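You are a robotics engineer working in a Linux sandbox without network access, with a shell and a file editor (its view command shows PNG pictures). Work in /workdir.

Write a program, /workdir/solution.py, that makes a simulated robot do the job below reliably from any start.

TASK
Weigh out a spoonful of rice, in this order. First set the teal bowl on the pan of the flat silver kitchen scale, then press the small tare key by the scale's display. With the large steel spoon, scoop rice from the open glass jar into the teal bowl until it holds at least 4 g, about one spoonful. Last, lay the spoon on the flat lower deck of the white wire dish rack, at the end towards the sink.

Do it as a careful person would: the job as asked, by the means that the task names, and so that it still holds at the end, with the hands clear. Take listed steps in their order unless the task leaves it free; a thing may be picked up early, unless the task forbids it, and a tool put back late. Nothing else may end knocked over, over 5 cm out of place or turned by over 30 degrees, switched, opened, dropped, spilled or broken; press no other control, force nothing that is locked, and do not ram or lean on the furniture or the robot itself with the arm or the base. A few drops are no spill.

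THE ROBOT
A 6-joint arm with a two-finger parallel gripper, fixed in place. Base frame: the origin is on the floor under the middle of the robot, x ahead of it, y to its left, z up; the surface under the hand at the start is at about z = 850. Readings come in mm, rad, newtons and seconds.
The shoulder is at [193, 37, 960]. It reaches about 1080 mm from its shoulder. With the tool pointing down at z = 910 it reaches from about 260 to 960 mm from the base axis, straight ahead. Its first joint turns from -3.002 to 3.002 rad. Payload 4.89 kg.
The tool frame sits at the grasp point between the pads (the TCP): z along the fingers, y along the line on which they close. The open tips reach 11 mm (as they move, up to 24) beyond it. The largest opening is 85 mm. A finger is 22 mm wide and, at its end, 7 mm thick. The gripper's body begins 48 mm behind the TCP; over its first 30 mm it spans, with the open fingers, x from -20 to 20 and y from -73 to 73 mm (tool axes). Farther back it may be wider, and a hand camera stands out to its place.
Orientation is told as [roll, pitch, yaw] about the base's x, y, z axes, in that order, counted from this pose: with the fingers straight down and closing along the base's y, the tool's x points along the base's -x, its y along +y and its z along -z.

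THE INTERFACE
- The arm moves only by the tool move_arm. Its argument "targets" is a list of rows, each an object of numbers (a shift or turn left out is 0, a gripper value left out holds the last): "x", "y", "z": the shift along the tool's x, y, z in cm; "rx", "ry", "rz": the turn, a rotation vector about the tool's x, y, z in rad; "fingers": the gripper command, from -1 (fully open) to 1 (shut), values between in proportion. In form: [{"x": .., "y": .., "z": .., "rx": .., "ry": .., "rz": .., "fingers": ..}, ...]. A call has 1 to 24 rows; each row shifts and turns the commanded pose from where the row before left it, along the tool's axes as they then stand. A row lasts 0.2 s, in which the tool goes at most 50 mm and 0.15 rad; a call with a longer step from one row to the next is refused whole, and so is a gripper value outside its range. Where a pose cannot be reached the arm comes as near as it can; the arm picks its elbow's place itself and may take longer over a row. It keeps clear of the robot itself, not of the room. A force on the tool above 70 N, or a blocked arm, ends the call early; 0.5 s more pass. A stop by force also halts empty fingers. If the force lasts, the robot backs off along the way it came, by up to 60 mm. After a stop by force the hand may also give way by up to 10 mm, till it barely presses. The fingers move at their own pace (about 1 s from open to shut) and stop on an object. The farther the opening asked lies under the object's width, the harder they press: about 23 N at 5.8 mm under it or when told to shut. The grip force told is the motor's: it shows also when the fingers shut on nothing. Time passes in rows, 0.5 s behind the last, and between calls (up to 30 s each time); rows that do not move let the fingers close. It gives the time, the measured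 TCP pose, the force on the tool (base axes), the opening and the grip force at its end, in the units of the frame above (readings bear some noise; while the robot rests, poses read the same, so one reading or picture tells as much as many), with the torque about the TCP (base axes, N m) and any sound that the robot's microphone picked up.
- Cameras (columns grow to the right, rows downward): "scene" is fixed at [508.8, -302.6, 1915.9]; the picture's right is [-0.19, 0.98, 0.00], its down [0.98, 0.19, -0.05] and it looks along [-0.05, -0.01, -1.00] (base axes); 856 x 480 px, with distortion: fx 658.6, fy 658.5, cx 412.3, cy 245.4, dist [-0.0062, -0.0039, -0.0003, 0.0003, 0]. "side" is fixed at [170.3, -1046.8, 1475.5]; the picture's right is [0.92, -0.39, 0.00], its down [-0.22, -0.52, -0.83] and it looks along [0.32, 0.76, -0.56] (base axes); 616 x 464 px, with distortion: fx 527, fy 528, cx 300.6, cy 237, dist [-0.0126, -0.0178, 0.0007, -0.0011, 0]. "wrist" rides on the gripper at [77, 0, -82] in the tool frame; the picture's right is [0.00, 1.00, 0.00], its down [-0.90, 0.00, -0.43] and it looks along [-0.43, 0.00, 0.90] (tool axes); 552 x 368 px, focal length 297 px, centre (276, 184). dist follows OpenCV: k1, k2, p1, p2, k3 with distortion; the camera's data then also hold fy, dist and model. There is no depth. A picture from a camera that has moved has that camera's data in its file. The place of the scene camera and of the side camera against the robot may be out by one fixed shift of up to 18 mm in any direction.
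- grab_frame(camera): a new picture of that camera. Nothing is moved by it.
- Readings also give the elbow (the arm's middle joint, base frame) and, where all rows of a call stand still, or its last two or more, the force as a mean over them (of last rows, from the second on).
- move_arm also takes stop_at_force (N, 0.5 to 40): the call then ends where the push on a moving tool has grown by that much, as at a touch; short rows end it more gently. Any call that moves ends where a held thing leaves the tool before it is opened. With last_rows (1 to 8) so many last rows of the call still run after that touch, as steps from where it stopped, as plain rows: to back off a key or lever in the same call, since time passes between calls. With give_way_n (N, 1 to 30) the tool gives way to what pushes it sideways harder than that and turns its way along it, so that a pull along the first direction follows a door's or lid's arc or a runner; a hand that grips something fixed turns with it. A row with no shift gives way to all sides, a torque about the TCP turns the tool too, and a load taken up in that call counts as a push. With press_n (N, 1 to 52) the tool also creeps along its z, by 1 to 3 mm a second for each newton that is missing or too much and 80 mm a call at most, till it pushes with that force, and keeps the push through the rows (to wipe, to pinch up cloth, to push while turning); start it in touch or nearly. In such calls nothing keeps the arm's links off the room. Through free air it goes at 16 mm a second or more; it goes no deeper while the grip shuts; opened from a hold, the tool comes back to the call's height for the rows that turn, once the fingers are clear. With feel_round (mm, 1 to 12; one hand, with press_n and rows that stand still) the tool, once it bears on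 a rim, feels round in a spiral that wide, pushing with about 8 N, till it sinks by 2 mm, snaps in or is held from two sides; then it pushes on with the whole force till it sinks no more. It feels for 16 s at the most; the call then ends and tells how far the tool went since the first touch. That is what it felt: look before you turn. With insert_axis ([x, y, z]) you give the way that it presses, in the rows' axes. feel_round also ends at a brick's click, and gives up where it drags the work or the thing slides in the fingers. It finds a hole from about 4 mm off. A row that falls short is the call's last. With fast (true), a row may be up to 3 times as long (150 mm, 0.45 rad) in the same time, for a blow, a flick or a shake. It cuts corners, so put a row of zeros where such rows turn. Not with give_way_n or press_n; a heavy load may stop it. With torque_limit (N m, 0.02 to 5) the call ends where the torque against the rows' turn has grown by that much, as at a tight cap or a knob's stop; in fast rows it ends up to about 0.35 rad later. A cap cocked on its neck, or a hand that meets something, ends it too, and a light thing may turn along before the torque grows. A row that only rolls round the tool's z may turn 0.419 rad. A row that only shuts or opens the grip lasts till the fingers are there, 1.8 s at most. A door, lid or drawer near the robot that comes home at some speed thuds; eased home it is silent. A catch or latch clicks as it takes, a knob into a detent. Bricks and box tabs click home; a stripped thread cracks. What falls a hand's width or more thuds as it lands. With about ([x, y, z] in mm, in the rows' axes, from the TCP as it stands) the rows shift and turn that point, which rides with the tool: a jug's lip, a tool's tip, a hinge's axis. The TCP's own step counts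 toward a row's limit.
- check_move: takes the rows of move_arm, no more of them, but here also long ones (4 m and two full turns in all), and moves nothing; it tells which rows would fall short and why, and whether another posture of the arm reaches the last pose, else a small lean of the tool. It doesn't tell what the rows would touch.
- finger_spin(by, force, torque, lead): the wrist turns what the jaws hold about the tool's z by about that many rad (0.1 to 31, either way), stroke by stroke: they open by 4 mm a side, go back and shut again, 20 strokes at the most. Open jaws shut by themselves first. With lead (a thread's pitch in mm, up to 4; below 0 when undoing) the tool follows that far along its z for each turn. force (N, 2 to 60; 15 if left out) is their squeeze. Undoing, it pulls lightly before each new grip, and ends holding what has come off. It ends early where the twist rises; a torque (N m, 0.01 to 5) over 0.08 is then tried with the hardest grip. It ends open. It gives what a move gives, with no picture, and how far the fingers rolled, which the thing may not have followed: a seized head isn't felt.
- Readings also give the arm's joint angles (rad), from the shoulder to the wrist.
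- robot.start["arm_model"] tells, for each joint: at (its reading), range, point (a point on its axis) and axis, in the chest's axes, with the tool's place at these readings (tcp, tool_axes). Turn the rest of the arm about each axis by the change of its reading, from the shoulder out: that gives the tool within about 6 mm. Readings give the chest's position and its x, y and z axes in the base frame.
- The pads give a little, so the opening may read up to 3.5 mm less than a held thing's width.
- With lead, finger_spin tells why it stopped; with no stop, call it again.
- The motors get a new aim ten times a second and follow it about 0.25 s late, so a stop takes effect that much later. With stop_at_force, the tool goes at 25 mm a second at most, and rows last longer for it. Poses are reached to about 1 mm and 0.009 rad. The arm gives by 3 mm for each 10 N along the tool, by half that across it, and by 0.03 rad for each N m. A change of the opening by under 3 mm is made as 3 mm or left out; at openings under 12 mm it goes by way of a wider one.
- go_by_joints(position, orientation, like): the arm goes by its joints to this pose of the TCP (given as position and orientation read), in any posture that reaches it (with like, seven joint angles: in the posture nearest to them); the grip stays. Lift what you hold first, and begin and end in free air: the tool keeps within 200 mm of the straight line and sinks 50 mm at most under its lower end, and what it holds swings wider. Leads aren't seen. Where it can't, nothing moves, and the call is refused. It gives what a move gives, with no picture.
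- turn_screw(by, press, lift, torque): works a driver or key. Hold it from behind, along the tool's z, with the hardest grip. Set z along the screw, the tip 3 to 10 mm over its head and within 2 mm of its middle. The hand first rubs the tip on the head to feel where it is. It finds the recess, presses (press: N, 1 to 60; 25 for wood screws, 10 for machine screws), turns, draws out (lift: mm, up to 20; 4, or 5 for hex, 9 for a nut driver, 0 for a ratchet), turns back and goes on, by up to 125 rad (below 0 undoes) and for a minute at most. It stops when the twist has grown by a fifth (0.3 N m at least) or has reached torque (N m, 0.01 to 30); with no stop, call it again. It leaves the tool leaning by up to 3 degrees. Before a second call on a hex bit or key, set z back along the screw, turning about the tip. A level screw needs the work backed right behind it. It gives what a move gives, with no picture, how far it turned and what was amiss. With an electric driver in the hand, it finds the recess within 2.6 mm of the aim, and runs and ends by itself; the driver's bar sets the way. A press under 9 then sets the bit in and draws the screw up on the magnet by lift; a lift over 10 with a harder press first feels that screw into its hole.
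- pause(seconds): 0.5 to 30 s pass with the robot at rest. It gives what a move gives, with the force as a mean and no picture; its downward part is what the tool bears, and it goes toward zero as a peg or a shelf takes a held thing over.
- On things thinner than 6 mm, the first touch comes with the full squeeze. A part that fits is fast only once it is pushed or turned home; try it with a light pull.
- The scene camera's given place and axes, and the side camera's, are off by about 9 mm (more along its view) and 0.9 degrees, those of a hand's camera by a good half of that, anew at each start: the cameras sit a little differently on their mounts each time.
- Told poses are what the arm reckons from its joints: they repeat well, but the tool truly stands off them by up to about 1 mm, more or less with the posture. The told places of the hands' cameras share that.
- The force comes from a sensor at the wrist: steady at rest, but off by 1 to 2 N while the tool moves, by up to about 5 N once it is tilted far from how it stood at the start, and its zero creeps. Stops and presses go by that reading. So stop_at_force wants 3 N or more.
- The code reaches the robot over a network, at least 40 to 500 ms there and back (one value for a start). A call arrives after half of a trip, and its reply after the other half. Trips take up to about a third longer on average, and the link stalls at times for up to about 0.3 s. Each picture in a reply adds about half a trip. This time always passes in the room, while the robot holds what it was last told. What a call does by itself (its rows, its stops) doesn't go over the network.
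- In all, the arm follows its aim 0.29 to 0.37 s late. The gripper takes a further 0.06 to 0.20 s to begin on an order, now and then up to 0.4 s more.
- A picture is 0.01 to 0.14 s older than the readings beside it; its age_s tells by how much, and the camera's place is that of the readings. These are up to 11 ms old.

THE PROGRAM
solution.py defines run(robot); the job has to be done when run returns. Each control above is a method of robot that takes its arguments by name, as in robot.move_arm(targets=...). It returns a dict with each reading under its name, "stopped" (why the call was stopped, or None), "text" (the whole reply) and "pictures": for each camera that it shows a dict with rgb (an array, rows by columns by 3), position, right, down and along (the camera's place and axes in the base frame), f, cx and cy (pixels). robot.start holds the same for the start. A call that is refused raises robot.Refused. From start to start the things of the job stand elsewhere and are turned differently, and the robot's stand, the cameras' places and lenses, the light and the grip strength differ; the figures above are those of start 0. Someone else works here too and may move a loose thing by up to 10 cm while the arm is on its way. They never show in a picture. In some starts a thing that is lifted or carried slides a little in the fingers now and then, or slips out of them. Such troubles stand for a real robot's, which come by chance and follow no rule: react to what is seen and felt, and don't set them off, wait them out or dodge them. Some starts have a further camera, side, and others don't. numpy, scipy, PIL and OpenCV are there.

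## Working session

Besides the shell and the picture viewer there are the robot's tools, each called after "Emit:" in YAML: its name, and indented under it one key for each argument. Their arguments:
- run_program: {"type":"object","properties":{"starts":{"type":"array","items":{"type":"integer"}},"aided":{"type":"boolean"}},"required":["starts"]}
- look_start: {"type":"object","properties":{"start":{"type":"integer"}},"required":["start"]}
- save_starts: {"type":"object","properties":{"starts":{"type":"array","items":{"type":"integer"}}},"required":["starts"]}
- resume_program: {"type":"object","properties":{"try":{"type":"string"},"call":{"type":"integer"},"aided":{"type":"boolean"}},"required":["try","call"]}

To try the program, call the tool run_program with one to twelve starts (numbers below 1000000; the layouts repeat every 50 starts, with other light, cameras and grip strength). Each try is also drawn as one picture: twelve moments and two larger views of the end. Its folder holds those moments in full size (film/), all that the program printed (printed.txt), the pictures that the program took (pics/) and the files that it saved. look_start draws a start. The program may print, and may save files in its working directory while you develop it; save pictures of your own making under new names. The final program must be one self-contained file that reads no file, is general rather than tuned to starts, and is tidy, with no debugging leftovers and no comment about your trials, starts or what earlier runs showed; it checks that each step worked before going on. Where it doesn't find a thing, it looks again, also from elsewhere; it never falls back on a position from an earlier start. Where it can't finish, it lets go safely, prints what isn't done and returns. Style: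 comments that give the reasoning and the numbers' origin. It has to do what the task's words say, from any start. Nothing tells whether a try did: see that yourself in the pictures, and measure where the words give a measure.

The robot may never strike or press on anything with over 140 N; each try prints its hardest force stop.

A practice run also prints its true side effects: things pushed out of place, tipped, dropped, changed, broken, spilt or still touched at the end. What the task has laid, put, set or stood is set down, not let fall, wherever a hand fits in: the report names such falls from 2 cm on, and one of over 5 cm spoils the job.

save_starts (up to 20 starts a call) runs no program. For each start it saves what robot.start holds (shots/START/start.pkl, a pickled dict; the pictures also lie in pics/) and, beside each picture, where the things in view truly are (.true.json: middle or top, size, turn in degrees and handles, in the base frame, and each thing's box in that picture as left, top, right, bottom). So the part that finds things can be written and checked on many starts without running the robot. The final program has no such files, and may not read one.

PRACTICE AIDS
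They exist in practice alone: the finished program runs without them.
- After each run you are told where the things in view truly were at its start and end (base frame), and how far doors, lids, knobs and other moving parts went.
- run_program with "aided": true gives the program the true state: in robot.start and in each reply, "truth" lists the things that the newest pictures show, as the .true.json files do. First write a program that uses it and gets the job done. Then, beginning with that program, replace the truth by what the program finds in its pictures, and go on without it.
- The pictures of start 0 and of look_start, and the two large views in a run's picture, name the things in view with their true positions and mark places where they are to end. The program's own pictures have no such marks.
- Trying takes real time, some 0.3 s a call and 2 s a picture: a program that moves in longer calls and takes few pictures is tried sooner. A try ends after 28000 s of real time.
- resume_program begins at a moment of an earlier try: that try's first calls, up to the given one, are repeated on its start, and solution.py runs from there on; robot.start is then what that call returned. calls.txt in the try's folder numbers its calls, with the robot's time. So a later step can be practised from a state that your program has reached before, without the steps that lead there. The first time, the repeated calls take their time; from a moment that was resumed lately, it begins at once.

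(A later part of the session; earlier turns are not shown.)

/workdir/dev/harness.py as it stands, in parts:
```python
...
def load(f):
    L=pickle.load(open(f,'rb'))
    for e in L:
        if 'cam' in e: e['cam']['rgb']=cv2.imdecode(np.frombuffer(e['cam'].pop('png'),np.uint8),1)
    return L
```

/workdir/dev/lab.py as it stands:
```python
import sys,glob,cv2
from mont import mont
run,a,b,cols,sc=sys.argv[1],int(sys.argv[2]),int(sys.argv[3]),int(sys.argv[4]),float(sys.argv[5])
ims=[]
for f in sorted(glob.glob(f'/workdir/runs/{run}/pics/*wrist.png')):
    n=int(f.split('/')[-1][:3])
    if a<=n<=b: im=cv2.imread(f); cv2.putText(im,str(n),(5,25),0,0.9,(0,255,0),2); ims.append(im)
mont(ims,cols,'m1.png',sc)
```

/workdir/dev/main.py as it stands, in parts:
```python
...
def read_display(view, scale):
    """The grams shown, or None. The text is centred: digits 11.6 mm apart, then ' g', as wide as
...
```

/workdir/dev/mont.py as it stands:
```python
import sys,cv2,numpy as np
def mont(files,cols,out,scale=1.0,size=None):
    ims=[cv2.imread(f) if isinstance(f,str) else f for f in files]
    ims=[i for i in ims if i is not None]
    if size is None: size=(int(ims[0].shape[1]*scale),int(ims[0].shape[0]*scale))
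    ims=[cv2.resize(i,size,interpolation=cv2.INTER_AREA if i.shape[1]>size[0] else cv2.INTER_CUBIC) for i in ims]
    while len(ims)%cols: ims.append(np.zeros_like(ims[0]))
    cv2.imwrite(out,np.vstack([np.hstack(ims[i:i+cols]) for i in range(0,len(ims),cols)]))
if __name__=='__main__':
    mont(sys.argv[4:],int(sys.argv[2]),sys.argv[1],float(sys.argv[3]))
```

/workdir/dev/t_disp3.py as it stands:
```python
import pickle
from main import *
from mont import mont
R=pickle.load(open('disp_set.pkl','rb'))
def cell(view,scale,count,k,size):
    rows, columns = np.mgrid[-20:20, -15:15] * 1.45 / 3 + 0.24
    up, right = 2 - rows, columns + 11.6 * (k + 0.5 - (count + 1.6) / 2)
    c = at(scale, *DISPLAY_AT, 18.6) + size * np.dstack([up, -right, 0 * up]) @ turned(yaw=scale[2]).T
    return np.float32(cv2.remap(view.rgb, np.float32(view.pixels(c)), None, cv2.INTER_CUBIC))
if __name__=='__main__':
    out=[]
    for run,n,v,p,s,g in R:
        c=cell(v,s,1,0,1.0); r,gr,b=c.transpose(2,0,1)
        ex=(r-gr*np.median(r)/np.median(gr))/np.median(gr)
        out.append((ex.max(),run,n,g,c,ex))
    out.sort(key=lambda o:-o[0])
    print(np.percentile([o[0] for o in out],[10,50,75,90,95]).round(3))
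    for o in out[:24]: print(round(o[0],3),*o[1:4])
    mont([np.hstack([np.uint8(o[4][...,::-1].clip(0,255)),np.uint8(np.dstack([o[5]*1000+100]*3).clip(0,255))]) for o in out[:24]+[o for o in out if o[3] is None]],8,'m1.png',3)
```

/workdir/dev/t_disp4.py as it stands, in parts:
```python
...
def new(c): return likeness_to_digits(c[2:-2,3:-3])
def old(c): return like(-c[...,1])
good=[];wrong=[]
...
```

```bash
cd /workdir/dev; sed -i 's/def old(c): return like(-c\[...,1\])/def old(c): return like(-np.float32(c[...,1]))/' t_disp4.py; python3 t_disp4.py | tail -3
```

```text
1 [(('new', 0.7, 'ok'), 980), (('new', 0.77, 'ok'), 980), (('old', 0.7, 'none'), 1), (('old', 0.7, 'off'), 2), (('old', 0.7, 'ok'), 977), (('old', 0.77, 'none'), 14), (('old', 0.77, 'off'), 2), (('old', 0.77, 'ok'), 964)]
2 [(('new', 0.7, 'ok'), 980), (('new', 0.77, 'ok'), 980), (('old', 0.7, 'bad'), 8), (('old', 0.7, 'none'), 9), (('old', 0.7, 'off'), 3), (('old', 0.7, 'ok'), 960), (('old', 0.77, 'bad'), 5), (('old', 0.77, 'none'), 82), (('old', 0.77, 'off'), 1), (('old', 0.77, 'ok'), 892)]
3 [(('new', 0.7, 'bad'), 2), (('new', 0.7, 'ok'), 978), (('new', 0.77, 'bad'), 2), (('new', 0.77, 'ok'), 978), (('old', 0.7, 'bad'), 8), (('old', 0.7, 'none'), 59), (('old', 0.7, 'off'), 5), (('old', 0.7, 'ok'), 908), (('old', 0.77, 'bad'), 3), (('old', 0.77, 'none'), 243), (('old', 0.77, 'off'), 1), (('old', 0.77, 'ok'), 733)]
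```

```bash
cd /workdir/dev; cp main.py ../solution.py; cp main.py main_086.py; python3 fake.py "[0]" "range(0,6,2)" | tail -3; awk 'length>120' main.py | wc -l; cat fin.py; python3 - <<'E'
import pickle
from main import *
R=pickle.load(open('disp_set.pkl','rb'))
print([(r[0],r[1],r[-1],x) for r in R[::3]+[r for r in R if r[-1] is None] if (x:=read_display(r[2],r[3]))!=r[-1]])
E
```

```text
0 0 None Done. 478 (-3, 'trial/run/tare/touch') {'miss scale': 1, 'miss spoon': 1, 'miss jar': 1, 'take': 6, 'fd': 4}
2 0 None Done. 427 (-3, 'trial/run/tare/touch') {'miss scale': 2, 'miss spoon': 1, 'take': 5, 'fd': 3}
4 0 None Done. 444 (-3, 'trial/run/tare/touch') {'miss scale': 1, 'miss spoon': 1, 'take': 6, 'fd': 4}
0
import sys,glob,json,numpy as np,cv2
from main import *
def cam(f):
    j=json.load(open(f)); j['rgb']=cv2.imread(f[:-4]+'png')[...,::-1].copy(); return j
tiles=[]
for d in sorted(glob.glob('../runs/'+sys.argv[1])):
    fs=sorted(glob.glob(d+'/pics/*_wrist.json'))
    for f in fs[::-1]:
        j=json.load(open(f))
        if j['along'][2]<-0.995 and abs(j['position'][2]-1208)<15: break
    im=cv2.imread(f[:-4]+'png')[40:300,170:430]; im=cv2.resize(im,(390,390),interpolation=cv2.INTER_CUBIC)
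    cv2.putText(im,d[-7:],(4,18),0,0.6,(0,255,255),2); tiles.append(im)
while len(tiles)%4: tiles.append(tiles[0]*0)
cv2.imwrite('m1.png',np.vstack([np.hstack(tiles[i:i+4]) for i in range(0,len(tiles),4)]))
[('085_start221', 149, None, 4), ('085_start221', 144, None, 4), ('085_start221', 147, None, 4), ('085_start221', 149, None, 4), ('085_start221', 153, None, 4), ('085_start221', 156, None, 4)]
```

View /workdir/runs/085_start229/film.png

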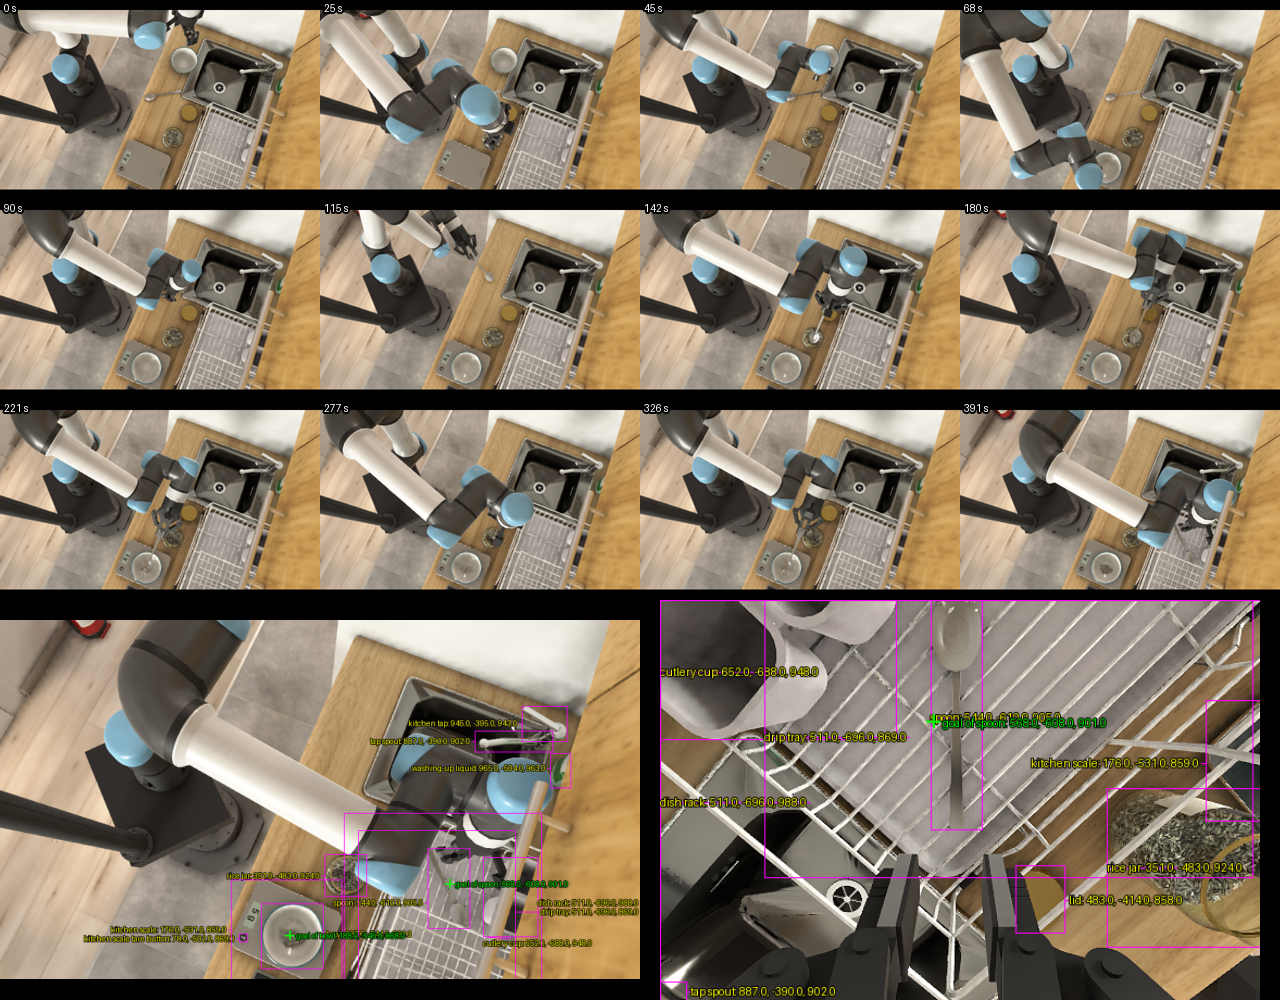

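Emit:
run_program:
  starts: [230,231,232,233,234,235,236,237,238,239,240,241]

```text
start 230: the program ran to its end; ended at 344 s after 166 calls; force stops 0; side effects: none; picture: runs/086_start230/film.png
truly, at the start (base frame, mm): bowl middle [592.0, -88.0, 880.0], turned 85.0 degrees; kitchen scale pan top [212.0, -571.0, 868.0], turned -135.0 degrees; kitchen scale tare button middle [99.0, -536.0, 869.0], slid to -0.0 (shut 0.0, open 2.0); spoon middle [396.0, -246.0, 853.0], turned -135.0 degrees; rice jar middle [360.0, -437.0, 924.0], turned 58.0 degrees; dish rack top [596.0, -603.0, 901.0], turned -135.0 degrees; kitchen scale middle [199.0, -558.0, 859.0], turned -135.0 degrees; hob power key middle [99.0, -667.0, 856.0], slid to -0.0 (shut 0.0, open 2.0); back ring key middle [60.0, -706.0, 856.0], slid to -0.0 (shut 0.0, open 2.0)
truly, at the end (base frame, mm): bowl middle [213.0, -572.0, 898.0], turned 84.0 degrees; kitchen scale pan top [212.0, -571.0, 868.0], turned -135.0 degrees; kitchen scale tare button middle [99.0, -536.0, 869.0], slid to -0.0 (shut 0.0, open 2.0); spoon middle [573.0, -608.0, 905.0], turned -91.0 degrees; rice jar middle [360.0, -437.0, 924.0], turned 58.0 degrees; dish rack top [596.0, -603.0, 901.0], turned -135.0 degrees; cutlery cup middle [686.0, -675.0, 948.0], turned -135.0 degrees; dish rack middle [547.0, -695.0, 988.0], turned -135.0 degrees; lid middle [496.0, -416.0, 858.0], turned 135.0 degrees; drip tray middle [547.0, -695.0, 869.0], turned -135.0 degrees; tap spout middle [897.0, -359.0, 902.0], turned to 0.0 degrees (shut -28.0, open 28.0); kitchen scale middle [199.0, -558.0, 859.0], turned -135.0 degrees; washing-up liquid middle [984.0, -467.0, 963.0], turned -135.0 degrees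; kitchen tap middle [955.0, -359.0, 943.0], turned to -0.0 degrees (shut 0.0, open 28.0)
truly, parts that move: kitchen scale tare button slides from 0 (shut) to 2 (open) mm: -0 at the start, -0 to 2 on the way, -0 at the end; hob power key slides from 0 (shut) to 2 (open) mm: -0 at the start, -0 to -0 on the way, -0 at the end; back ring key slides from 0 (shut) to 2 (open) mm: -0 at the start, -0 to -0 on the way, -0 at the end; front ring key slides from 0 (shut) to 2 (open) mm: -0 at the start, -0 to -0 on the way, -0 at the end; hob minus key slides from 0 (shut) to 2 (open) mm: -0 at the start, -0 to -0 on the way, -0 at the end; tap spout turns from -28 (shut) to 28 (open) degrees: 0 at the start, 0 to 0 on the way, 0 at the end; hob plus key slides from 0 (shut) to 2 (open) mm: -0 at the start, -0 to -0 on the way, -0 at the end; left sink cupboard door turns from 0 (shut) to 88 (open) degrees: 0 at the start, 0 to 0 on the way, 0 at the end
The scale shows 0 g.
The scale shows 2 g.
The scale shows 4 g.
The scale shows 4 g.
The scale shows 5 g.
Done.

start 231: the program ran to its end; ended at 343 s after 162 calls; force stops 0; side effects: none; picture: runs/086_start231/film.png
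truly, at the start (base frame, mm): bowl middle [595.0, -127.0, 880.0], turned -165.0 degrees; kitchen scale pan top [273.0, -565.0, 868.0], turned -133.0 degrees; kitchen scale tare button middle [159.0, -534.0, 869.0], slid to -0.0 (shut 0.0, open 2.0); spoon middle [442.0, -255.0, 853.0], turned -177.0 degrees; rice jar middle [351.0, -422.0, 924.0], turned 68.0 degrees; dish rack top [658.0, -583.0, 901.0], turned -133.0 degrees
truly, at the end (base frame, mm): bowl middle [273.0, -565.0, 898.0], turned -169.0 degrees; kitchen scale pan top [273.0, -565.0, 868.0], turned -133.0 degrees; kitchen scale tare button middle [159.0, -534.0, 869.0], slid to -0.0 (shut 0.0, open 2.0); spoon middle [637.0, -585.0, 905.0], turned -88.0 degrees; rice jar middle [351.0, -422.0, 924.0], turned 68.0 degrees; dish rack top [658.0, -583.0, 901.0], turned -133.0 degrees; cutlery cup middle [750.0, -652.0, 948.0], turned -133.0 degrees; dish rack middle [612.0, -676.0, 988.0], turned -133.0 degrees; lid middle [551.0, -399.0, 858.0], turned 137.0 degrees; drip tray middle [612.0, -676.0, 869.0], turned -133.0 degrees; tap spout middle [949.0, -328.0, 902.0], turned to 0.0 degrees (shut -28.0, open 28.0); kitchen scale middle [260.0, -552.0, 859.0], turned -133.0 degrees; washing-up liquid middle [1040.0, -432.0, 963.0], turned -133.0 degrees; kitchen tap middle [1007.0, -326.0, 943.0], turned to -0.0 degrees (shut 0.0, open 28.0)
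truly, parts that move: kitchen scale tare button slides from 0 (shut) to 2 (open) mm: -0 at the start, -0 to 2 on the way, -0 at the end; hob power key slides from 0 (shut) to 2 (open) mm: -0 at the start, -0 to -0 on the way, -0 at the end; back ring key slides from 0 (shut) to 2 (open) mm: -0 at the start, -0 to -0 on the way, -0 at the end; front ring key slides from 0 (shut) to 2 (open) mm: -0 at the start, -0 to -0 on the way, -0 at the end; hob minus key slides from 0 (shut) to 2 (open) mm: -0 at the start, -0 to -0 on the way, -0 at the end; tap spout turns from -28 (shut) to 28 (open) degrees: 0 at the start, 0 to 0 on the way, 0 at the end; left sink cupboard door turns from 0 (shut) to 88 (open) degrees: 0 at the start, 0 to 0 on the way, 0 at the end; hob plus key slides from 0 (shut) to 2 (open) mm: -0 at the start, -0 to -0 on the way, -0 at the end
The scale shows 2 g.
The scale shows 2 g.
The scale shows 3 g.
The scale shows 5 g.
Done.

start 232: the program ran to its end; ended at 406 s after 194 calls; force stops 0; side effects: none; picture: runs/086_start232/film.png
truly, at the start (base frame, mm): bowl middle [612.0, -138.0, 880.0], turned 54.0 degrees; kitchen scale pan top [183.0, -542.0, 868.0], turned -142.0 degrees; kitchen scale tare button middle [75.0, -495.0, 869.0], slid to -0.0 (shut 0.0, open 2.0); spoon middle [420.0, -249.0, 853.0], turned -95.0 degrees; rice jar middle [316.0, -459.0, 924.0], turned -32.0 degrees; dish rack top [560.0, -621.0, 901.0], turned -142.0 degrees; lid middle [483.0, -423.0, 858.0], turned 128.0 degrees; kitchen scale middle [171.0, -528.0, 859.0], turned -142.0 degrees; dish rack middle [500.0, -706.0, 988.0], turned -142.0 degrees; drip tray middle [500.0, -706.0, 869.0], turned -142.0 degrees; cutlery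 cup middle [640.0, -704.0, 948.0], turned -142.0 degrees
truly, at the end (base frame, mm): bowl middle [186.0, -541.0, 898.0], turned 52.0 degrees; kitchen scale pan top [183.0, -542.0, 868.0], turned -142.0 degrees; kitchen scale tare button middle [75.0, -495.0, 869.0], slid to -0.0 (shut 0.0, open 2.0); spoon middle [537.0, -620.0, 905.0], turned -98.0 degrees; rice jar middle [316.0, -459.0, 924.0], turned -32.0 degrees; dish rack top [560.0, -621.0, 901.0], turned -142.0 degrees; cutlery cup middle [640.0, -704.0, 948.0], turned -142.0 degrees; dish rack middle [500.0, -706.0, 988.0], turned -142.0 degrees; lid middle [483.0, -423.0, 858.0], turned 128.0 degrees; drip tray middle [500.0, -706.0, 869.0], turned -142.0 degrees; tap spout middle [888.0, -415.0, 902.0], turned to 0.0 degrees (shut -28.0, open 28.0); kitchen scale middle [171.0, -528.0, 859.0], turned -142.0 degrees; washing-up liquid middle [961.0, -532.0, 963.0], turned -142.0 degrees; kitchen tap middle [945.0, -422.0, 943.0], turned to -0.0 degrees (shut 0.0, open 28.0)
truly, parts that move: kitchen scale tare button slides from 0 (shut) to 2 (open) mm: -0 at the start, -0 to 1.6 on the way, -0 at the end; hob power key slides from 0 (shut) to 2 (open) mm: -0 at the start, -0 to -0 on the way, -0 at the end; back ring key slides from 0 (shut) to 2 (open) mm: -0 at the start, -0 to -0 on the way, -0 at the end; front ring key slides from 0 (shut) to 2 (open) mm: -0 at the start, -0 to -0 on the way, -0 at the end; hob minus key slides from 0 (shut) to 2 (open) mm: -0 at the start, -0 to -0 on the way, -0 at the end; tap spout turns from -28 (shut) to 28 (open) degrees: 0 at the start, 0 to 0 on the way, 0 at the end; left sink cupboard door turns from 0 (shut) to 88 (open) degrees: 0 at the start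, 0 to 0 on the way, 0 at the end; hob plus key slides from 0 (shut) to 2 (open) mm: -0 at the start, -0 to -0 on the way, -0 at the end
The scale shows 0 g.
The scale shows 0 g.
The scale shows 2 g.
The scale shows 3 g.
The scale shows 5 g.
Done.

start 233: the program ran to its end; ended at 293 s after 144 calls; force stops 0; side effects: none; picture: runs/086_start233/film.png
truly, at the start (base frame, mm): bowl middle [626.0, -81.0, 880.0], turned 56.0 degrees; kitchen scale pan top [256.0, -581.0, 868.0], turned -132.0 degrees; kitchen scale tare button middle [142.0, -552.0, 869.0], slid to -0.0 (shut 0.0, open 2.0); spoon middle [426.0, -249.0, 853.0], turned -132.0 degrees; rice jar middle [381.0, -488.0, 924.0], turned 123.0 degrees; dish rack top [642.0, -596.0, 901.0], turned -132.0 degrees
truly, at the end (base frame, mm): bowl middle [255.0, -581.0, 898.0], turned 57.0 degrees; kitchen scale pan top [256.0, -581.0, 868.0], turned -132.0 degrees; kitchen scale tare button middle [142.0, -552.0, 869.0], slid to -0.0 (shut 0.0, open 2.0); spoon middle [619.0, -602.0, 905.0], turned -88.0 degrees; rice jar middle [381.0, -488.0, 924.0], turned 123.0 degrees; dish rack top [642.0, -596.0, 901.0], turned -132.0 degrees; cutlery cup middle [735.0, -664.0, 948.0], turned -132.0 degrees; dish rack middle [597.0, -690.0, 988.0], turned -132.0 degrees; lid middle [533.0, -414.0, 858.0], turned 138.0 degrees; drip tray middle [597.0, -690.0, 869.0], turned -132.0 degrees; tap spout middle [931.0, -339.0, 902.0], turned to 0.0 degrees (shut -28.0, open 28.0); kitchen scale middle [243.0, -569.0, 859.0], turned -132.0 degrees; washing-up liquid middle [1023.0, -442.0, 963.0], turned -132.0 degrees; kitchen tap middle [989.0, -336.0, 943.0], turned to -0.0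 degrees (shut 0.0, open 28.0)
truly, parts that move: kitchen scale tare button slides from 0 (shut) to 2 (open) mm: -0 at the start, -0 to 2 on the way, -0 at the end; hob power key slides from 0 (shut) to 2 (open) mm: -0 at the start, -0 to -0 on the way, -0 at the end; back ring key slides from 0 (shut) to 2 (open) mm: -0 at the start, -0 to -0 on the way, -0 at the end; front ring key slides from 0 (shut) to 2 (open) mm: -0 at the start, -0 to -0 on the way, -0 at the end; hob minus key slides from 0 (shut) to 2 (open) mm: -0 at the start, -0 to -0 on the way, -0 at the end; tap spout turns from -28 (shut) to 28 (open) degrees: 0 at the start, 0 to 0 on the way, 0 at the end; hob plus key slides from 0 (shut) to 2 (open) mm: -0 at the start, -0 to -0 on the way, -0 at the end; left sink cupboard door turns from 0 (shut) to 88 (open) degrees: 0 at the start, 0 to 0 on the way, 0 at the end
The scale shows 2 g.
The scale shows 4 g.
The scale shows 6 g.
Done.

start 234: the program ran to its end; ended at 490 s after 250 calls; force stops 0; side effects: none; picture: runs/086_start234/film.png
truly, at the start (base frame, mm): bowl middle [669.0, -149.0, 880.0], turned 39.0 degrees; kitchen scale pan top [307.0, -530.0, 868.0], turned -133.0 degrees; kitchen scale tare button middle [193.0, -499.0, 869.0], slid to -0.0 (shut 0.0, open 2.0); spoon middle [481.0, -199.0, 853.0], turned -133.0 degrees; rice jar middle [386.0, -363.0, 924.0], turned -166.0 degrees; dish rack top [692.0, -549.0, 901.0], turned -133.0 degrees
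truly, at the end (base frame, mm): bowl middle [309.0, -533.0, 898.0], turned 35.0 degrees; kitchen scale pan top [307.0, -530.0, 868.0], turned -133.0 degrees; kitchen scale tare button middle [193.0, -499.0, 869.0], slid to -0.0 (shut 0.0, open 2.0); spoon middle [669.0, -554.0, 905.0], turned -89.0 degrees; rice jar middle [386.0, -363.0, 924.0], turned -166.0 degrees; dish rack top [692.0, -549.0, 901.0], turned -133.0 degrees; cutlery cup middle [784.0, -619.0, 948.0], turned -133.0 degrees; dish rack middle [646.0, -643.0, 988.0], turned -133.0 degrees; lid middle [585.0, -366.0, 858.0], turned 137.0 degrees; drip tray middle [646.0, -643.0, 869.0], turned -133.0 degrees; tap spout middle [984.0, -296.0, 902.0], turned to 0.0 degrees (shut -28.0, open 28.0); kitchen scale middle [294.0, -518.0, 859.0], turned -133.0 degrees; washing-up liquid middle [1075.0, -401.0, 963.0], turned -133.0 degrees; kitchen tap middle [1042.0, -294.0, 943.0], turned to -0.0 degrees (shut 0.0, open 28.0)
truly, parts that move: kitchen scale tare button slides from 0 (shut) to 2 (open) mm: -0 at the start, -0 to 2 on the way, -0 at the end; hob power key slides from 0 (shut) to 2 (open) mm: -0 at the start, -0 to -0 on the way, -0 at the end; back ring key slides from 0 (shut) to 2 (open) mm: -0 at the start, -0 to -0 on the way, -0 at the end; front ring key slides from 0 (shut) to 2 (open) mm: -0 at the start, -0 to -0 on the way, -0 at the end; hob minus key slides from 0 (shut) to 2 (open) mm: -0 at the start, -0 to -0 on the way, -0 at the end; tap spout turns from -28 (shut) to 28 (open) degrees: 0 at the start, 0 to 0 on the way, 0 at the end; kitchen tap turns from 0 (shut) to 28 (open) degrees: -0 at the start, -0 to -0 on the way, -0 at the end; left sink cupboard door turns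 from 0 (shut) to 88 (open) degrees: 0 at the start, 0 to 0 on the way, 0 at the end
The spoon slipped out with the hand 30 mm high.
The scale shows 0 g.
The scale shows 2 g.
The scale shows 4 g.
The scale shows 4 g.
The spoon slipped out with the hand 36 mm high.
The scale shows 5 g.
Done.

start 235: the program ran to its end; ended at 422 s after 204 calls; force stops 0; side effects: none; picture: runs/086_start235/film.png
truly, at the start (base frame, mm): bowl middle [668.0, -180.0, 880.0], turned -1.0 degrees; kitchen scale pan top [223.0, -600.0, 868.0], turned -141.0 degrees; kitchen scale tare button middle [115.0, -554.0, 869.0], slid to -0.0 (shut 0.0, open 2.0); spoon middle [442.0, -298.0, 853.0], turned -141.0 degrees; rice jar middle [422.0, -425.0, 924.0], turned -152.0 degrees; dish rack top [602.0, -674.0, 901.0], turned -141.0 degrees; kitchen scale middle [212.0, -586.0, 859.0], turned -141.0 degrees; hob power key middle [101.0, -684.0, 856.0], slid to -0.0 (shut 0.0, open 2.0); back ring key middle [58.0, -719.0, 856.0], slid to -0.0 (shut 0.0, open 2.0)
truly, at the end (base frame, mm): bowl middle [226.0, -598.0, 898.0], turned -1.0 degrees; kitchen scale pan top [223.0, -600.0, 868.0], turned -141.0 degrees; kitchen scale tare button middle [115.0, -554.0, 869.0], slid to -0.0 (shut 0.0, open 2.0); spoon middle [586.0, -623.0, 905.0], turned -97.0 degrees; rice jar middle [422.0, -425.0, 924.0], turned -152.0 degrees; dish rack top [602.0, -674.0, 901.0], turned -141.0 degrees; cutlery cup middle [683.0, -756.0, 948.0], turned -141.0 degrees; lid middle [522.0, -477.0, 858.0], turned 129.0 degrees; dish rack middle [543.0, -760.0, 988.0], turned -141.0 degrees; drip tray middle [543.0, -760.0, 869.0], turned -141.0 degrees; tap spout middle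 [927.0, -465.0, 902.0], turned to 0.0 degrees (shut -28.0, open 28.0); kitchen tap middle [985.0, -471.0, 943.0], turned to -0.0 degrees (shut 0.0, open 28.0); washing-up liquid middle [1002.0, -581.0, 963.0], turned -141.0 degrees; kitchen scale middle [212.0, -586.0, 859.0], turned -141.0 degrees
truly, parts that move: kitchen scale tare button slides from 0 (shut) to 2 (open) mm: -0 at the start, -0 to 2 on the way, -0 at the end; hob power key slides from 0 (shut) to 2 (open) mm: -0 at the start, -0 to -0 on the way, -0 at the end; back ring key slides from 0 (shut) to 2 (open) mm: -0 at the start, -0 to -0 on the way, -0 at the end; front ring key slides from 0 (shut) to 2 (open) mm: -0 at the start, -0 to -0 on the way, -0 at the end; hob minus key slides from 0 (shut) to 2 (open) mm: -0 at the start, -0 to -0 on the way, -0 at the end; tap spout turns from -28 (shut) to 28 (open) degrees: 0 at the start, 0 to 0 on the way, 0 at the end; kitchen tap turns from 0 (shut) to 28 (open) degrees: -0 at the start, -0 to -0 on the way, -0 at the end; left sink cupboard door turns from 0 (shut) to 88 (open) degrees: 0 at the start, 0 to 0 on the way, 0 at the end
The spoon slipped out with the hand 30 mm high.
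The scale shows 0 g.
The scale shows 2 g.
The scale shows 3 g.
The scale shows 4 g.
The scale shows 5 g.
The spoon slipped out with the hand 204 mm high.
The spoon lies in its place on the deck, but it fell there and was not set down.
Done.

start 236: the program ran to its end; ended at 394 s after 183 calls; force stops 0; side effects: none; picture: runs/086_start236/film.png
truly, at the start (base frame, mm): bowl middle [644.0, -234.0, 880.0], turned -178.0 degrees; kitchen scale pan top [212.0, -602.0, 868.0], turned -142.0 degrees; kitchen scale tare button middle [104.0, -555.0, 869.0], slid to -0.0 (shut 0.0, open 2.0); spoon middle [433.0, -301.0, 853.0], turned -142.0 degrees; rice jar middle [371.0, -486.0, 924.0], turned -121.0 degrees; dish rack top [590.0, -678.0, 901.0], turned -142.0 degrees
truly, at the end (base frame, mm): bowl middle [215.0, -602.0, 898.0], turned -179.0 degrees; kitchen scale pan top [212.0, -602.0, 868.0], turned -142.0 degrees; kitchen scale tare button middle [104.0, -555.0, 869.0], slid to -0.0 (shut 0.0, open 2.0); spoon middle [568.0, -678.0, 905.0], turned -97.0 degrees; rice jar middle [371.0, -486.0, 924.0], turned -121.0 degrees; dish rack top [590.0, -678.0, 901.0], turned -142.0 degrees; cutlery cup middle [671.0, -761.0, 948.0], turned -142.0 degrees; dish rack middle [530.0, -764.0, 988.0], turned -142.0 degrees; lid middle [512.0, -481.0, 858.0], turned 128.0 degrees; drip tray middle [530.0, -764.0, 869.0], turned -142.0 degrees; tap spout middle [917.0, -471.0, 902.0], turned to 0.0 degrees (shut -28.0, open 28.0); kitchen scale middle [201.0, -588.0, 859.0], turned -142.0 degrees; washing-up liquid middle [991.0, -588.0, 963.0], turned -142.0 degrees; kitchen tap middle [975.0, -478.0, 943.0], turned to -0.0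 degrees (shut 0.0, open 28.0)
truly, parts that move: kitchen scale tare button slides from 0 (shut) to 2 (open) mm: -0 at the start, -0 to 2 on the way, -0 at the end; hob power key slides from 0 (shut) to 2 (open) mm: -0 at the start, -0 to -0 on the way, -0 at the end; back ring key slides from 0 (shut) to 2 (open) mm: -0 at the start, -0 to -0 on the way, -0 at the end; front ring key slides from 0 (shut) to 2 (open) mm: -0 at the start, -0 to -0 on the way, -0 at the end; hob minus key slides from 0 (shut) to 2 (open) mm: -0 at the start, -0 to -0 on the way, -0 at the end; tap spout turns from -28 (shut) to 28 (open) degrees: 0 at the start, 0 to 0 on the way, 0 at the end; kitchen tap turns from 0 (shut) to 28 (open) degrees: -0 at the start, -0 to -0 on the way, -0 at the end; hob plus key slides from 0 (shut) to 2 (open) mm: -0 at the start, -0 to -0 on the way, -0 at the end
The scale shows 0 g.
The scale shows 2 g.
The scale shows 3 g.
The scale shows 4 g.
The scale shows 4 g.
The scale shows 5 g.
Done.

start 237: the program ran to its end; ended at 532 s after 222 calls; force stops 0; side effects: none; picture: runs/086_start237/film.png
truly, at the start (base frame, mm): bowl middle [648.0, -9.0, 880.0], turned 152.0 degrees; kitchen scale pan top [293.0, -505.0, 868.0], turned -129.0 degrees; kitchen scale tare button middle [178.0, -482.0, 869.0], slid to -0.0 (shut 0.0, open 2.0); spoon middle [425.0, -148.0, 853.0], turned -145.0 degrees; rice jar middle [432.0, -388.0, 924.0], turned -12.0 degrees; dish rack top [679.0, -500.0, 901.0], turned -129.0 degrees; kitchen scale middle [279.0, -494.0, 859.0], turned -129.0 degrees; lid middle [561.0, -324.0, 858.0], turned 141.0 degrees
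truly, at the end (base frame, mm): bowl middle [294.0, -505.0, 898.0], turned 151.0 degrees; kitchen scale pan top [293.0, -505.0, 868.0], turned -129.0 degrees; kitchen scale tare button middle [178.0, -482.0, 869.0], slid to -0.0 (shut 0.0, open 2.0); spoon middle [658.0, -505.0, 905.0], turned -85.0 degrees; rice jar middle [432.0, -388.0, 924.0], turned -12.0 degrees; dish rack top [679.0, -500.0, 901.0], turned -129.0 degrees; cutlery cup middle [775.0, -564.0, 948.0], turned -129.0 degrees; dish rack middle [639.0, -597.0, 988.0], turned -129.0 degrees; lid middle [561.0, -324.0, 858.0], turned 141.0 degrees; drip tray middle [639.0, -597.0, 869.0], turned -129.0 degrees; tap spout middle [955.0, -229.0, 902.0], turned to 0.0 degrees (shut -28.0, open 28.0); kitchen scale middle [279.0, -494.0, 859.0], turned -129.0 degrees; washing-up liquid middle [1052.0, -328.0, 963.0], turned -129.0 degrees; kitchen tap middle [1012.0, -223.0, 943.0], turned to -0.0 degrees (shut 0.0, open 28.0)
truly, parts that move: kitchen scale tare button slides from 0 (shut) to 2 (open) mm: -0 at the start, -0 to 0.9 on the way, -0 at the end; hob power key slides from 0 (shut) to 2 (open) mm: -0 at the start, -0 to -0 on the way, -0 at the end; back ring key slides from 0 (shut) to 2 (open) mm: -0 at the start, -0 to -0 on the way, -0 at the end; front ring key slides from 0 (shut) to 2 (open) mm: -0 at the start, -0 to -0 on the way, -0 at the end; hob minus key slides from 0 (shut) to 2 (open) mm: -0 at the start, -0 to -0 on the way, -0 at the end; tap spout turns from -28 (shut) to 28 (open) degrees: 0 at the start, 0 to 0 on the way, 0 at the end; kitchen tap turns from 0 (shut) to 28 (open) degrees: -0 at the start, -0 to -0 on the way, -0 at the end; left sink cupboard door turns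 from 0 (shut) to 88 (open) degrees: 0 at the start, 0 to 0 on the way, 0 at the end
The spoon slipped out with the hand 30 mm high.
The spoon slipped out with the hand 30 mm high.
The spoon slipped out with the hand 30 mm high.
The spoon slipped out with the hand 30 mm high.
The scale shows 0 g.
The scale shows 2 g.
The scale shows 4 g.
The scale shows 5 g.
Done.

start 238: the program ran to its end; ended at 318 s after 153 calls; force stops 0; side effects: none; picture: runs/086_start238/film.png
truly, at the start (base frame, mm): bowl middle [663.0, -143.0, 880.0], turned 19.0 degrees; kitchen scale pan top [263.0, -539.0, 868.0], turned -136.0 degrees; kitchen scale tare button middle [151.0, -502.0, 869.0], slid to -0.0 (shut 0.0, open 2.0); spoon middle [453.0, -217.0, 853.0], turned -136.0 degrees; rice jar middle [341.0, -359.0, 924.0], turned -95.0 degrees; dish rack top [647.0, -577.0, 901.0], turned -136.0 degrees; kitchen scale middle [251.0, -526.0, 859.0], turned -136.0 degrees; hob power key middle [149.0, -633.0, 856.0], slid to -0.0 (shut 0.0, open 2.0); back ring key middle [110.0, -672.0, 856.0], slid to -0.0 (shut 0.0, open 2.0); front ring key middle [70.0, -710.0, 856.0], slid to -0.0 (shut 0.0, open 2.0); hob minus key middle [31.0, -748.0, 856.0], slid to -0.0 (shut 0.0, open 2.0)
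truly, at the end (base frame, mm): bowl middle [265.0, -539.0, 898.0], turned 19.0 degrees; kitchen scale pan top [263.0, -539.0, 868.0], turned -136.0 degrees; kitchen scale tare button middle [151.0, -502.0, 869.0], slid to -0.0 (shut 0.0, open 2.0); spoon middle [627.0, -581.0, 905.0], turned -92.0 degrees; rice jar middle [342.0, -359.0, 924.0], turned -95.0 degrees; dish rack top [647.0, -577.0, 901.0], turned -136.0 degrees; cutlery cup middle [736.0, -651.0, 948.0], turned -136.0 degrees; dish rack middle [596.0, -668.0, 988.0], turned -136.0 degrees; lid middle [550.0, -388.0, 858.0], turned 134.0 degrees; drip tray middle [596.0, -668.0, 869.0], turned -136.0 degrees; tap spout middle [952.0, -338.0, 902.0], turned to 0.0 degrees (shut -28.0, open 28.0); kitchen scale middle [251.0, -526.0, 859.0], turned -136.0 degrees
truly, parts that move: kitchen scale tare button slides from 0 (shut) to 2 (open) mm: -0 at the start, -0 to 1.5 on the way, -0 at the end; hob power key slides from 0 (shut) to 2 (open) mm: -0 at the start, -0 to -0 on the way, -0 at the end; back ring key slides from 0 (shut) to 2 (open) mm: -0 at the start, -0 to -0 on the way, -0 at the end; front ring key slides from 0 (shut) to 2 (open) mm: -0 at the start, -0 to -0 on the way, -0 at the end; hob minus key slides from 0 (shut) to 2 (open) mm: -0 at the start, -0 to -0 on the way, -0 at the end; tap spout turns from -28 (shut) to 28 (open) degrees: 0 at the start, 0 to 0 on the way, 0 at the end; hob plus key slides from 0 (shut) to 2 (open) mm: -0 at the start, -0 to -0 on the way, -0 at the end; cutlery drawer slides from 0 (shut) to 350 (open) mm: 0 at the start, 0 to 0 on the way, 0 at the end
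The scale shows 2 g.
The scale shows 3 g.
The scale shows 4 g.
The scale shows 5 g.
Done.

start 239: the program ran to its end; ended at 366 s after 178 calls; force stops 0; side effects: none; picture: runs/086_start239/film.png
truly, at the start (base frame, mm): bowl middle [665.0, -180.0, 880.0], turned -163.0 degrees; kitchen scale pan top [256.0, -542.0, 868.0], turned -138.0 degrees; kitchen scale tare button middle [146.0, -501.0, 869.0], slid to -0.0 (shut 0.0, open 2.0); spoon middle [446.0, -280.0, 853.0], turned 120.0 degrees; rice jar middle [413.0, -435.0, 924.0], turned -178.0 degrees; dish rack top [638.0, -597.0, 901.0], turned -138.0 degrees; lid middle [549.0, -404.0, 858.0], turned 132.0 degrees
truly, at the end (base frame, mm): bowl middle [257.0, -543.0, 898.0], turned -163.0 degrees; kitchen scale pan top [256.0, -542.0, 868.0], turned -138.0 degrees; kitchen scale tare button middle [146.0, -501.0, 869.0], slid to -0.0 (shut 0.0, open 2.0); spoon middle [615.0, -600.0, 905.0], turned -94.0 degrees; rice jar middle [413.0, -435.0, 924.0], turned -178.0 degrees; dish rack top [638.0, -597.0, 901.0], turned -138.0 degrees; cutlery cup middle [723.0, -675.0, 948.0], turned -138.0 degrees; dish rack middle [583.0, -686.0, 988.0], turned -138.0 degrees; lid middle [549.0, -404.0, 858.0], turned 132.0 degrees; drip tray middle [583.0, -686.0, 869.0], turned -138.0 degrees; tap spout middle [953.0, -372.0, 902.0], turned to 0.0 degrees (shut -28.0, open 28.0); kitchen scale middle [244.0, -529.0, 859.0], turned -138.0 degrees; washing-up liquid middle [1033.0, -484.0, 963.0], turned -138.0 degrees; kitchen tap middle [1010.0, -375.0, 943.0], turned to -0.0 degrees (shut 0.0, open 28.0)
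truly, parts that move: kitchen scale tare button slides from 0 (shut) to 2 (open) mm: -0 at the start, -0 to 2 on the way, -0 at the end; hob power key slides from 0 (shut) to 2 (open) mm: -0 at the start, -0 to -0 on the way, -0 at the end; back ring key slides from 0 (shut) to 2 (open) mm: -0 at the start, -0 to -0 on the way, -0 at the end; front ring key slides from 0 (shut) to 2 (open) mm: -0 at the start, -0 to -0 on the way, -0 at the end; hob minus key slides from 0 (shut) to 2 (open) mm: -0 at the start, -0 to -0 on the way, -0 at the end; tap spout turns from -28 (shut) to 28 (open) degrees: 0 at the start, 0 to 0 on the way, 0 at the end; kitchen tap turns from 0 (shut) to 28 (open) degrees: -0 at the start, -0 to -0 on the way, -0 at the end; hob plus key slides from 0 (shut) to 2 (open) mm: -0 at the start, -0 to -0 on the way, -0 at the end
The scale shows 0 g.
The scale shows 3 g.
The scale shows 4 g.
The scale shows 4 g.
The scale shows 5 g.
Done.

start 240: the program ran to its end; ended at 304 s after 156 calls; force stops 0; side effects: none; picture: runs/086_start240/film.png
truly, at the start (base frame, mm): bowl middle [624.0, -200.0, 880.0], turned -130.0 degrees; kitchen scale pan top [149.0, -597.0, 868.0], turned -142.0 degrees; kitchen scale tare button middle [41.0, -549.0, 869.0], slid to -0.0 (shut 0.0, open 2.0); spoon middle [372.0, -334.0, 853.0], turned 145.0 degrees; rice jar middle [321.0, -496.0, 924.0], turned -21.0 degrees; dish rack top [526.0, -674.0, 901.0], turned -142.0 degrees; lid middle [449.0, -476.0, 858.0], turned 128.0 degrees
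truly, at the end (base frame, mm): bowl middle [148.0, -595.0, 898.0], turned -128.0 degrees; kitchen scale pan top [149.0, -597.0, 868.0], turned -142.0 degrees; kitchen scale tare button middle [41.0, -549.0, 869.0], slid to -0.0 (shut 0.0, open 2.0); spoon middle [503.0, -674.0, 905.0], turned -98.0 degrees; rice jar middle [321.0, -496.0, 924.0], turned -21.0 degrees; dish rack top [526.0, -674.0, 901.0], turned -142.0 degrees; cutlery cup middle [607.0, -757.0, 948.0], turned -142.0 degrees; dish rack middle [466.0, -760.0, 988.0], turned -142.0 degrees; lid middle [449.0, -476.0, 858.0], turned 128.0 degrees; drip tray middle [466.0, -760.0, 869.0], turned -142.0 degrees; tap spout middle [854.0, -468.0, 902.0], turned to 0.0 degrees (shut -28.0, open 28.0); kitchen scale middle [138.0, -582.0, 859.0], turned -142.0 degrees; washing-up liquid middle [927.0, -585.0, 963.0], turned -142.0 degrees; kitchen tap middle [911.0, -474.0, 943.0], turned to -0.0 degrees (shut 0.0, open 28.0)
truly, parts that move: kitchen scale tare button slides from 0 (shut) to 2 (open) mm: -0 at the start, -0 to 1.1 on the way, -0 at the end; hob power key slides from 0 (shut) to 2 (open) mm: -0 at the start, -0 to -0 on the way, -0 at the end; back ring key slides from 0 (shut) to 2 (open) mm: -0 at the start, -0 to -0 on the way, -0 at the end; front ring key slides from 0 (shut) to 2 (open) mm: -0 at the start, -0 to -0 on the way, -0 at the end; hob minus key slides from 0 (shut) to 2 (open) mm: -0 at the start, -0 to -0 on the way, -0 at the end; tap spout turns from -28 (shut) to 28 (open) degrees: 0 at the start, 0 to 0 on the way, 0 at the end; kitchen tap turns from 0 (shut) to 28 (open) degrees: -0 at the start, -0 to -0 on the way, -0 at the end; left sink cupboard door turns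 from 0 (shut) to 88 (open) degrees: 0 at the start, 0 to 0 on the way, 0 at the end
The scale shows 0 g.
The scale shows 0 g.
The scale shows 3 g.
The scale shows 5 g.
Done.

start 241: the program ran to its end; ended at 392 s after 210 calls; force stops 0; side effects: rice jar was pushed out of place; picture: runs/086_start241/film.png
truly, at the start (base frame, mm): bowl middle [609.0, -89.0, 880.0], turned -82.0 degrees; kitchen scale pan top [189.0, -541.0, 868.0], turned -139.0 degrees; kitchen scale tare button middle [79.0, -498.0, 869.0], slid to -0.0 (shut 0.0, open 2.0); spoon middle [356.0, -240.0, 853.0], turned -135.0 degrees; rice jar middle [344.0, -433.0, 924.0], turned 20.0 degrees; dish rack top [569.0, -602.0, 901.0], turned -139.0 degrees; kitchen scale middle [177.0, -527.0, 859.0], turned -139.0 degrees; hob power key middle [69.0, -629.0, 856.0], slid to -0.0 (shut 0.0, open 2.0); back ring key middle [27.0, -665.0, 856.0], slid to -0.0 (shut 0.0, open 2.0); front ring key middle [-14.0, -701.0, 856.0], slid to -0.0 (shut 0.0, open 2.0)
truly, at the end (base frame, mm): bowl middle [186.0, -542.0, 898.0], turned -78.0 degrees; kitchen scale pan top [188.0, -542.0, 868.0], turned -140.0 degrees; kitchen scale tare button middle [79.0, -498.0, 869.0], slid to -0.0 (shut 0.0, open 2.0); spoon middle [547.0, -602.0, 905.0], turned -95.0 degrees; rice jar middle [303.0, -478.0, 924.0], turned 89.0 degrees; dish rack top [569.0, -602.0, 901.0], turned -139.0 degrees; cutlery cup middle [654.0, -681.0, 948.0], turned -139.0 degrees; dish rack middle [513.0, -690.0, 988.0], turned -139.0 degrees; lid middle [483.0, -408.0, 858.0], turned 131.0 degrees; drip tray middle [513.0, -690.0, 869.0], turned -139.0 degrees; tap spout middle [887.0, -381.0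, 902.0], turned to 0.0 degrees (shut -28.0, open 28.0); kitchen scale middle [176.0, -528.0, 859.0], turned -140.0 degrees; washing-up liquid middle [966.0, -495.0, 963.0], turned -139.0 degrees; kitchen tap middle [945.0, -386.0, 943.0], turned to -0.0 degrees (shut 0.0, open 28.0)
truly, parts that move: kitchen scale tare button slides from 0 (shut) to 2 (open) mm: -0 at the start, -0 to 1.5 on the way, -0 at the end; hob power key slides from 0 (shut) to 2 (open) mm: -0 at the start, -0 to -0 on the way, -0 at the end; back ring key slides from 0 (shut) to 2 (open) mm: -0 at the start, -0 to -0 on the way, -0 at the end; front ring key slides from 0 (shut) to 2 (open) mm: -0 at the start, -0 to -0 on the way, -0 at the end; hob minus key slides from 0 (shut) to 2 (open) mm: -0 at the start, -0 to -0 on the way, -0 at the end; tap spout turns from -28 (shut) to 28 (open) degrees: 0 at the start, 0 to 0 on the way, 0 at the end; kitchen tap turns from 0 (shut) to 28 (open) degrees: -0 at the start, -0 to -0 on the way, -0 at the end; hob plus key slides from 0 (shut) to 2 (open) mm: -0 at the start, -0 to -0 on the way, -0 at the end
The spoon slipped out with the hand 30 mm high.
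The scale shows 0 g.
The scale shows 0 g.
The scale shows 2 g.
The scale shows 3 g.
The scale shows 5 g.
Done.
```

```bash
cd /workdir/dev; ls ../runs/086_start241/pics | grep png | tr '\n' ' '; echo; sed -n 60,215p ../runs/086_start241/calls.txt | cut -c1-150 | awk '{printf "%s | ", $0} END {print ""}' | cut -c1-9000; python3 lab.py 086_start241 95 260 5 0.55
```

```text
000_scene.png 000_side.png 000_wrist.png 003_wrist.png 006_wrist.png 008_wrist.png 011_wrist.png 013_wrist.png 016_wrist.png 018_wrist.png 021_wrist.png 024_wrist.png 027_wrist.png 029_wrist.png 033_wrist.png 039_wrist.png 047_wrist.png 051_wrist.png 053_wrist.png 060_wrist.png 061_wrist.png 063_wrist.png 067_wrist.png 072_wrist.png 078_wrist.png 082_wrist.png 087_wrist.png 095_wrist.png 098_wrist.png 101_wrist.png 105_wrist.png 112_wrist.png 114_wrist.png 117_wrist.png 125_wrist.png 130_wrist.png 139_wrist.png 141_wrist.png 145_wrist.png 148_wrist.png 155_wrist.png 157_wrist.png 165_wrist.png 170_wrist.png 172_wrist.png 180_wrist.png 185_wrist.png 187_wrist.png 195_wrist.png 197_wrist.png 202_wrist.png 204_wrist.png 212_wrist.png 217_wrist.png 224_wrist.png 228_wrist.png 231_wrist.png 237_wrist.png 239_wrist.png 246_wrist.png 
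60 91.6 s move_arm | 61 92.5 s move_arm | 62 95.0 s move_arm | 63 96.5 s move_arm | 64 96.5 s grab_frame | 65 98.2 s move_arm | 66 99.4 s move_arm | 67 99.5 s grab_frame | 68 101.3 s move_arm | 69 103.9 s move_arm | 70 104.7 s move_arm | 71 104.8 s grab_frame | 72 107.0 s move_arm | 73 107.8 s move_arm | 74 111.3 s move_arm | 75 112.2 s move_arm | 76 113.3 s move_arm | 77 114.7 s move_arm | 78 114.8 s grab_frame | 79 119.2 s move_arm | 80 119.2 s grab_frame | 81 120.8 s move_arm | 82 125.1 s move_arm | 83 125.1 s grab_frame | 84 126.6 s move_arm | 85 128.9 s move_arm | 86 128.9 s grab_frame | 87 130.2 s move_arm | 88 131.7 s move_arm | 89 133.1 s move_arm | 90 134.8 s move_arm | 91 137.1 s move_arm | 92 137.2 s grab_frame | 93 140.8 s move_arm | 94 140.8 s grab_frame | 95 142.4 s move_arm | 96 142.4 s grab_frame | 97 144.4 s move_arm | 98 148.5 s move_arm | 99 153.9 s move_arm | 100 157.4 s move_arm | 101 158.9 s move_arm | 102 161.8 s move_arm | 103 161.8 s grab_frame | 104 167.5 s move_arm | 105 169.1 s move_arm | 106 171.8 s move_arm | 107 171.8 s grab_frame | 108 178.0 s move_arm | 109 183.5 s move_arm | 110 184.5 s move_arm | 111 186.4 s move_arm | 112 187.6 s move_arm | 113 189.1 s move_arm | 114 189.1 s grab_frame | 115 193.7 s move_arm | 116 193.8 s grab_frame | 117 194.8 s move_arm | 118 199.0 s move_arm | 119 199.1 s grab_frame | 120 200.6 s move_arm | 121 202.9 s move_arm | 122 202.9 s grab_frame | 123 204.3 s move_arm | 124 205.6 s move_arm | 125 207.0 s move_arm | 126 208.7 s move_arm | 127 211.0 s move_arm | 128 211.0 s grab_frame | 129 214.7 s move_arm | 130 214.7 s grab_frame | 131 216.8 s move_arm | 132 221.0 s move_arm | 133 226.5 s move_arm | 134 229.9 s move_arm | 135 231.4 s move_arm | 136 234.3 s move_arm | 137 234.3 s grab_frame | 138 239.9 s move_arm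 | 139 241.4 s move_arm | 140 244.2 s move_arm | 141 244.3 s grab_frame | 142 246.7 s move_arm | 143 246.7 s grab_frame | 144 248.8 s move_arm | 145 252.8 s move_arm | 146 258.3 s move_arm | 147 261.7 s move_arm | 148 263.2 s move_arm | 149 266.1 s move_arm | 150 266.1 s grab_frame | 151 271.8 s move_arm | 152 273.4 s move_arm | 153 276.3 s move_arm | 154 276.4 s grab_frame | 155 278.7 s move_arm | 156 278.8 s grab_frame | 157 280.8 s move_arm | 158 285.1 s move_arm | 159 290.5 s move_arm | 160 294.0 s move_arm | 161 295.4 s move_arm | 162 298.3 s move_arm | 163 298.4 s grab_frame | 164 299.8 s move_arm | 165 299.9 s grab_frame | 166 305.5 s move_arm | 167 307.2 s move_arm | 168 309.8 s move_arm | 169 309.9 s grab_frame | 170 312.2 s move_arm | 171 312.2 s grab_frame | 172 314.2 s move_arm | 173 318.5 s move_arm | 174 324.0 s move_arm | 175 327.8 s move_arm | 176 329.3 s move_arm | 177 332.2 s move_arm | 178 332.2 s grab_frame | 179 337.8 s move_arm | 180 339.3 s move_arm | 181 341.9 s move_arm | 182 342.0 s grab_frame | 183 348.1 s move_arm | 184 353.6 s move_arm | 185 354.4 s move_arm | 186 356.3 s move_arm | 187 357.5 s move_arm | 188 359.0 s move_arm | 189 359.0 s grab_frame | 190 360.2 s move_arm | 191 361.4 s move_arm | 192 361.5 s grab_frame | 193 362.9 s move_arm | 194 365.1 s move_arm | 195 365.1 s grab_frame | 196 367.4 s move_arm | 197 368.9 s move_arm | 198 370.3 s move_arm | 199 372.0 s move_arm | 200 374.3 s move_arm | 201 374.3 s grab_frame | 202 378.3 s move_arm | 203 378.4 s grab_frame | 204 379.7 s move_arm | 205 385.1 s move_arm | 206 387.2 s move_arm | 207 388.4 s move_arm | 208 389.9 s move_arm | 209 389.9 s grab_frame | 210 391.7 s move_arm | 
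```

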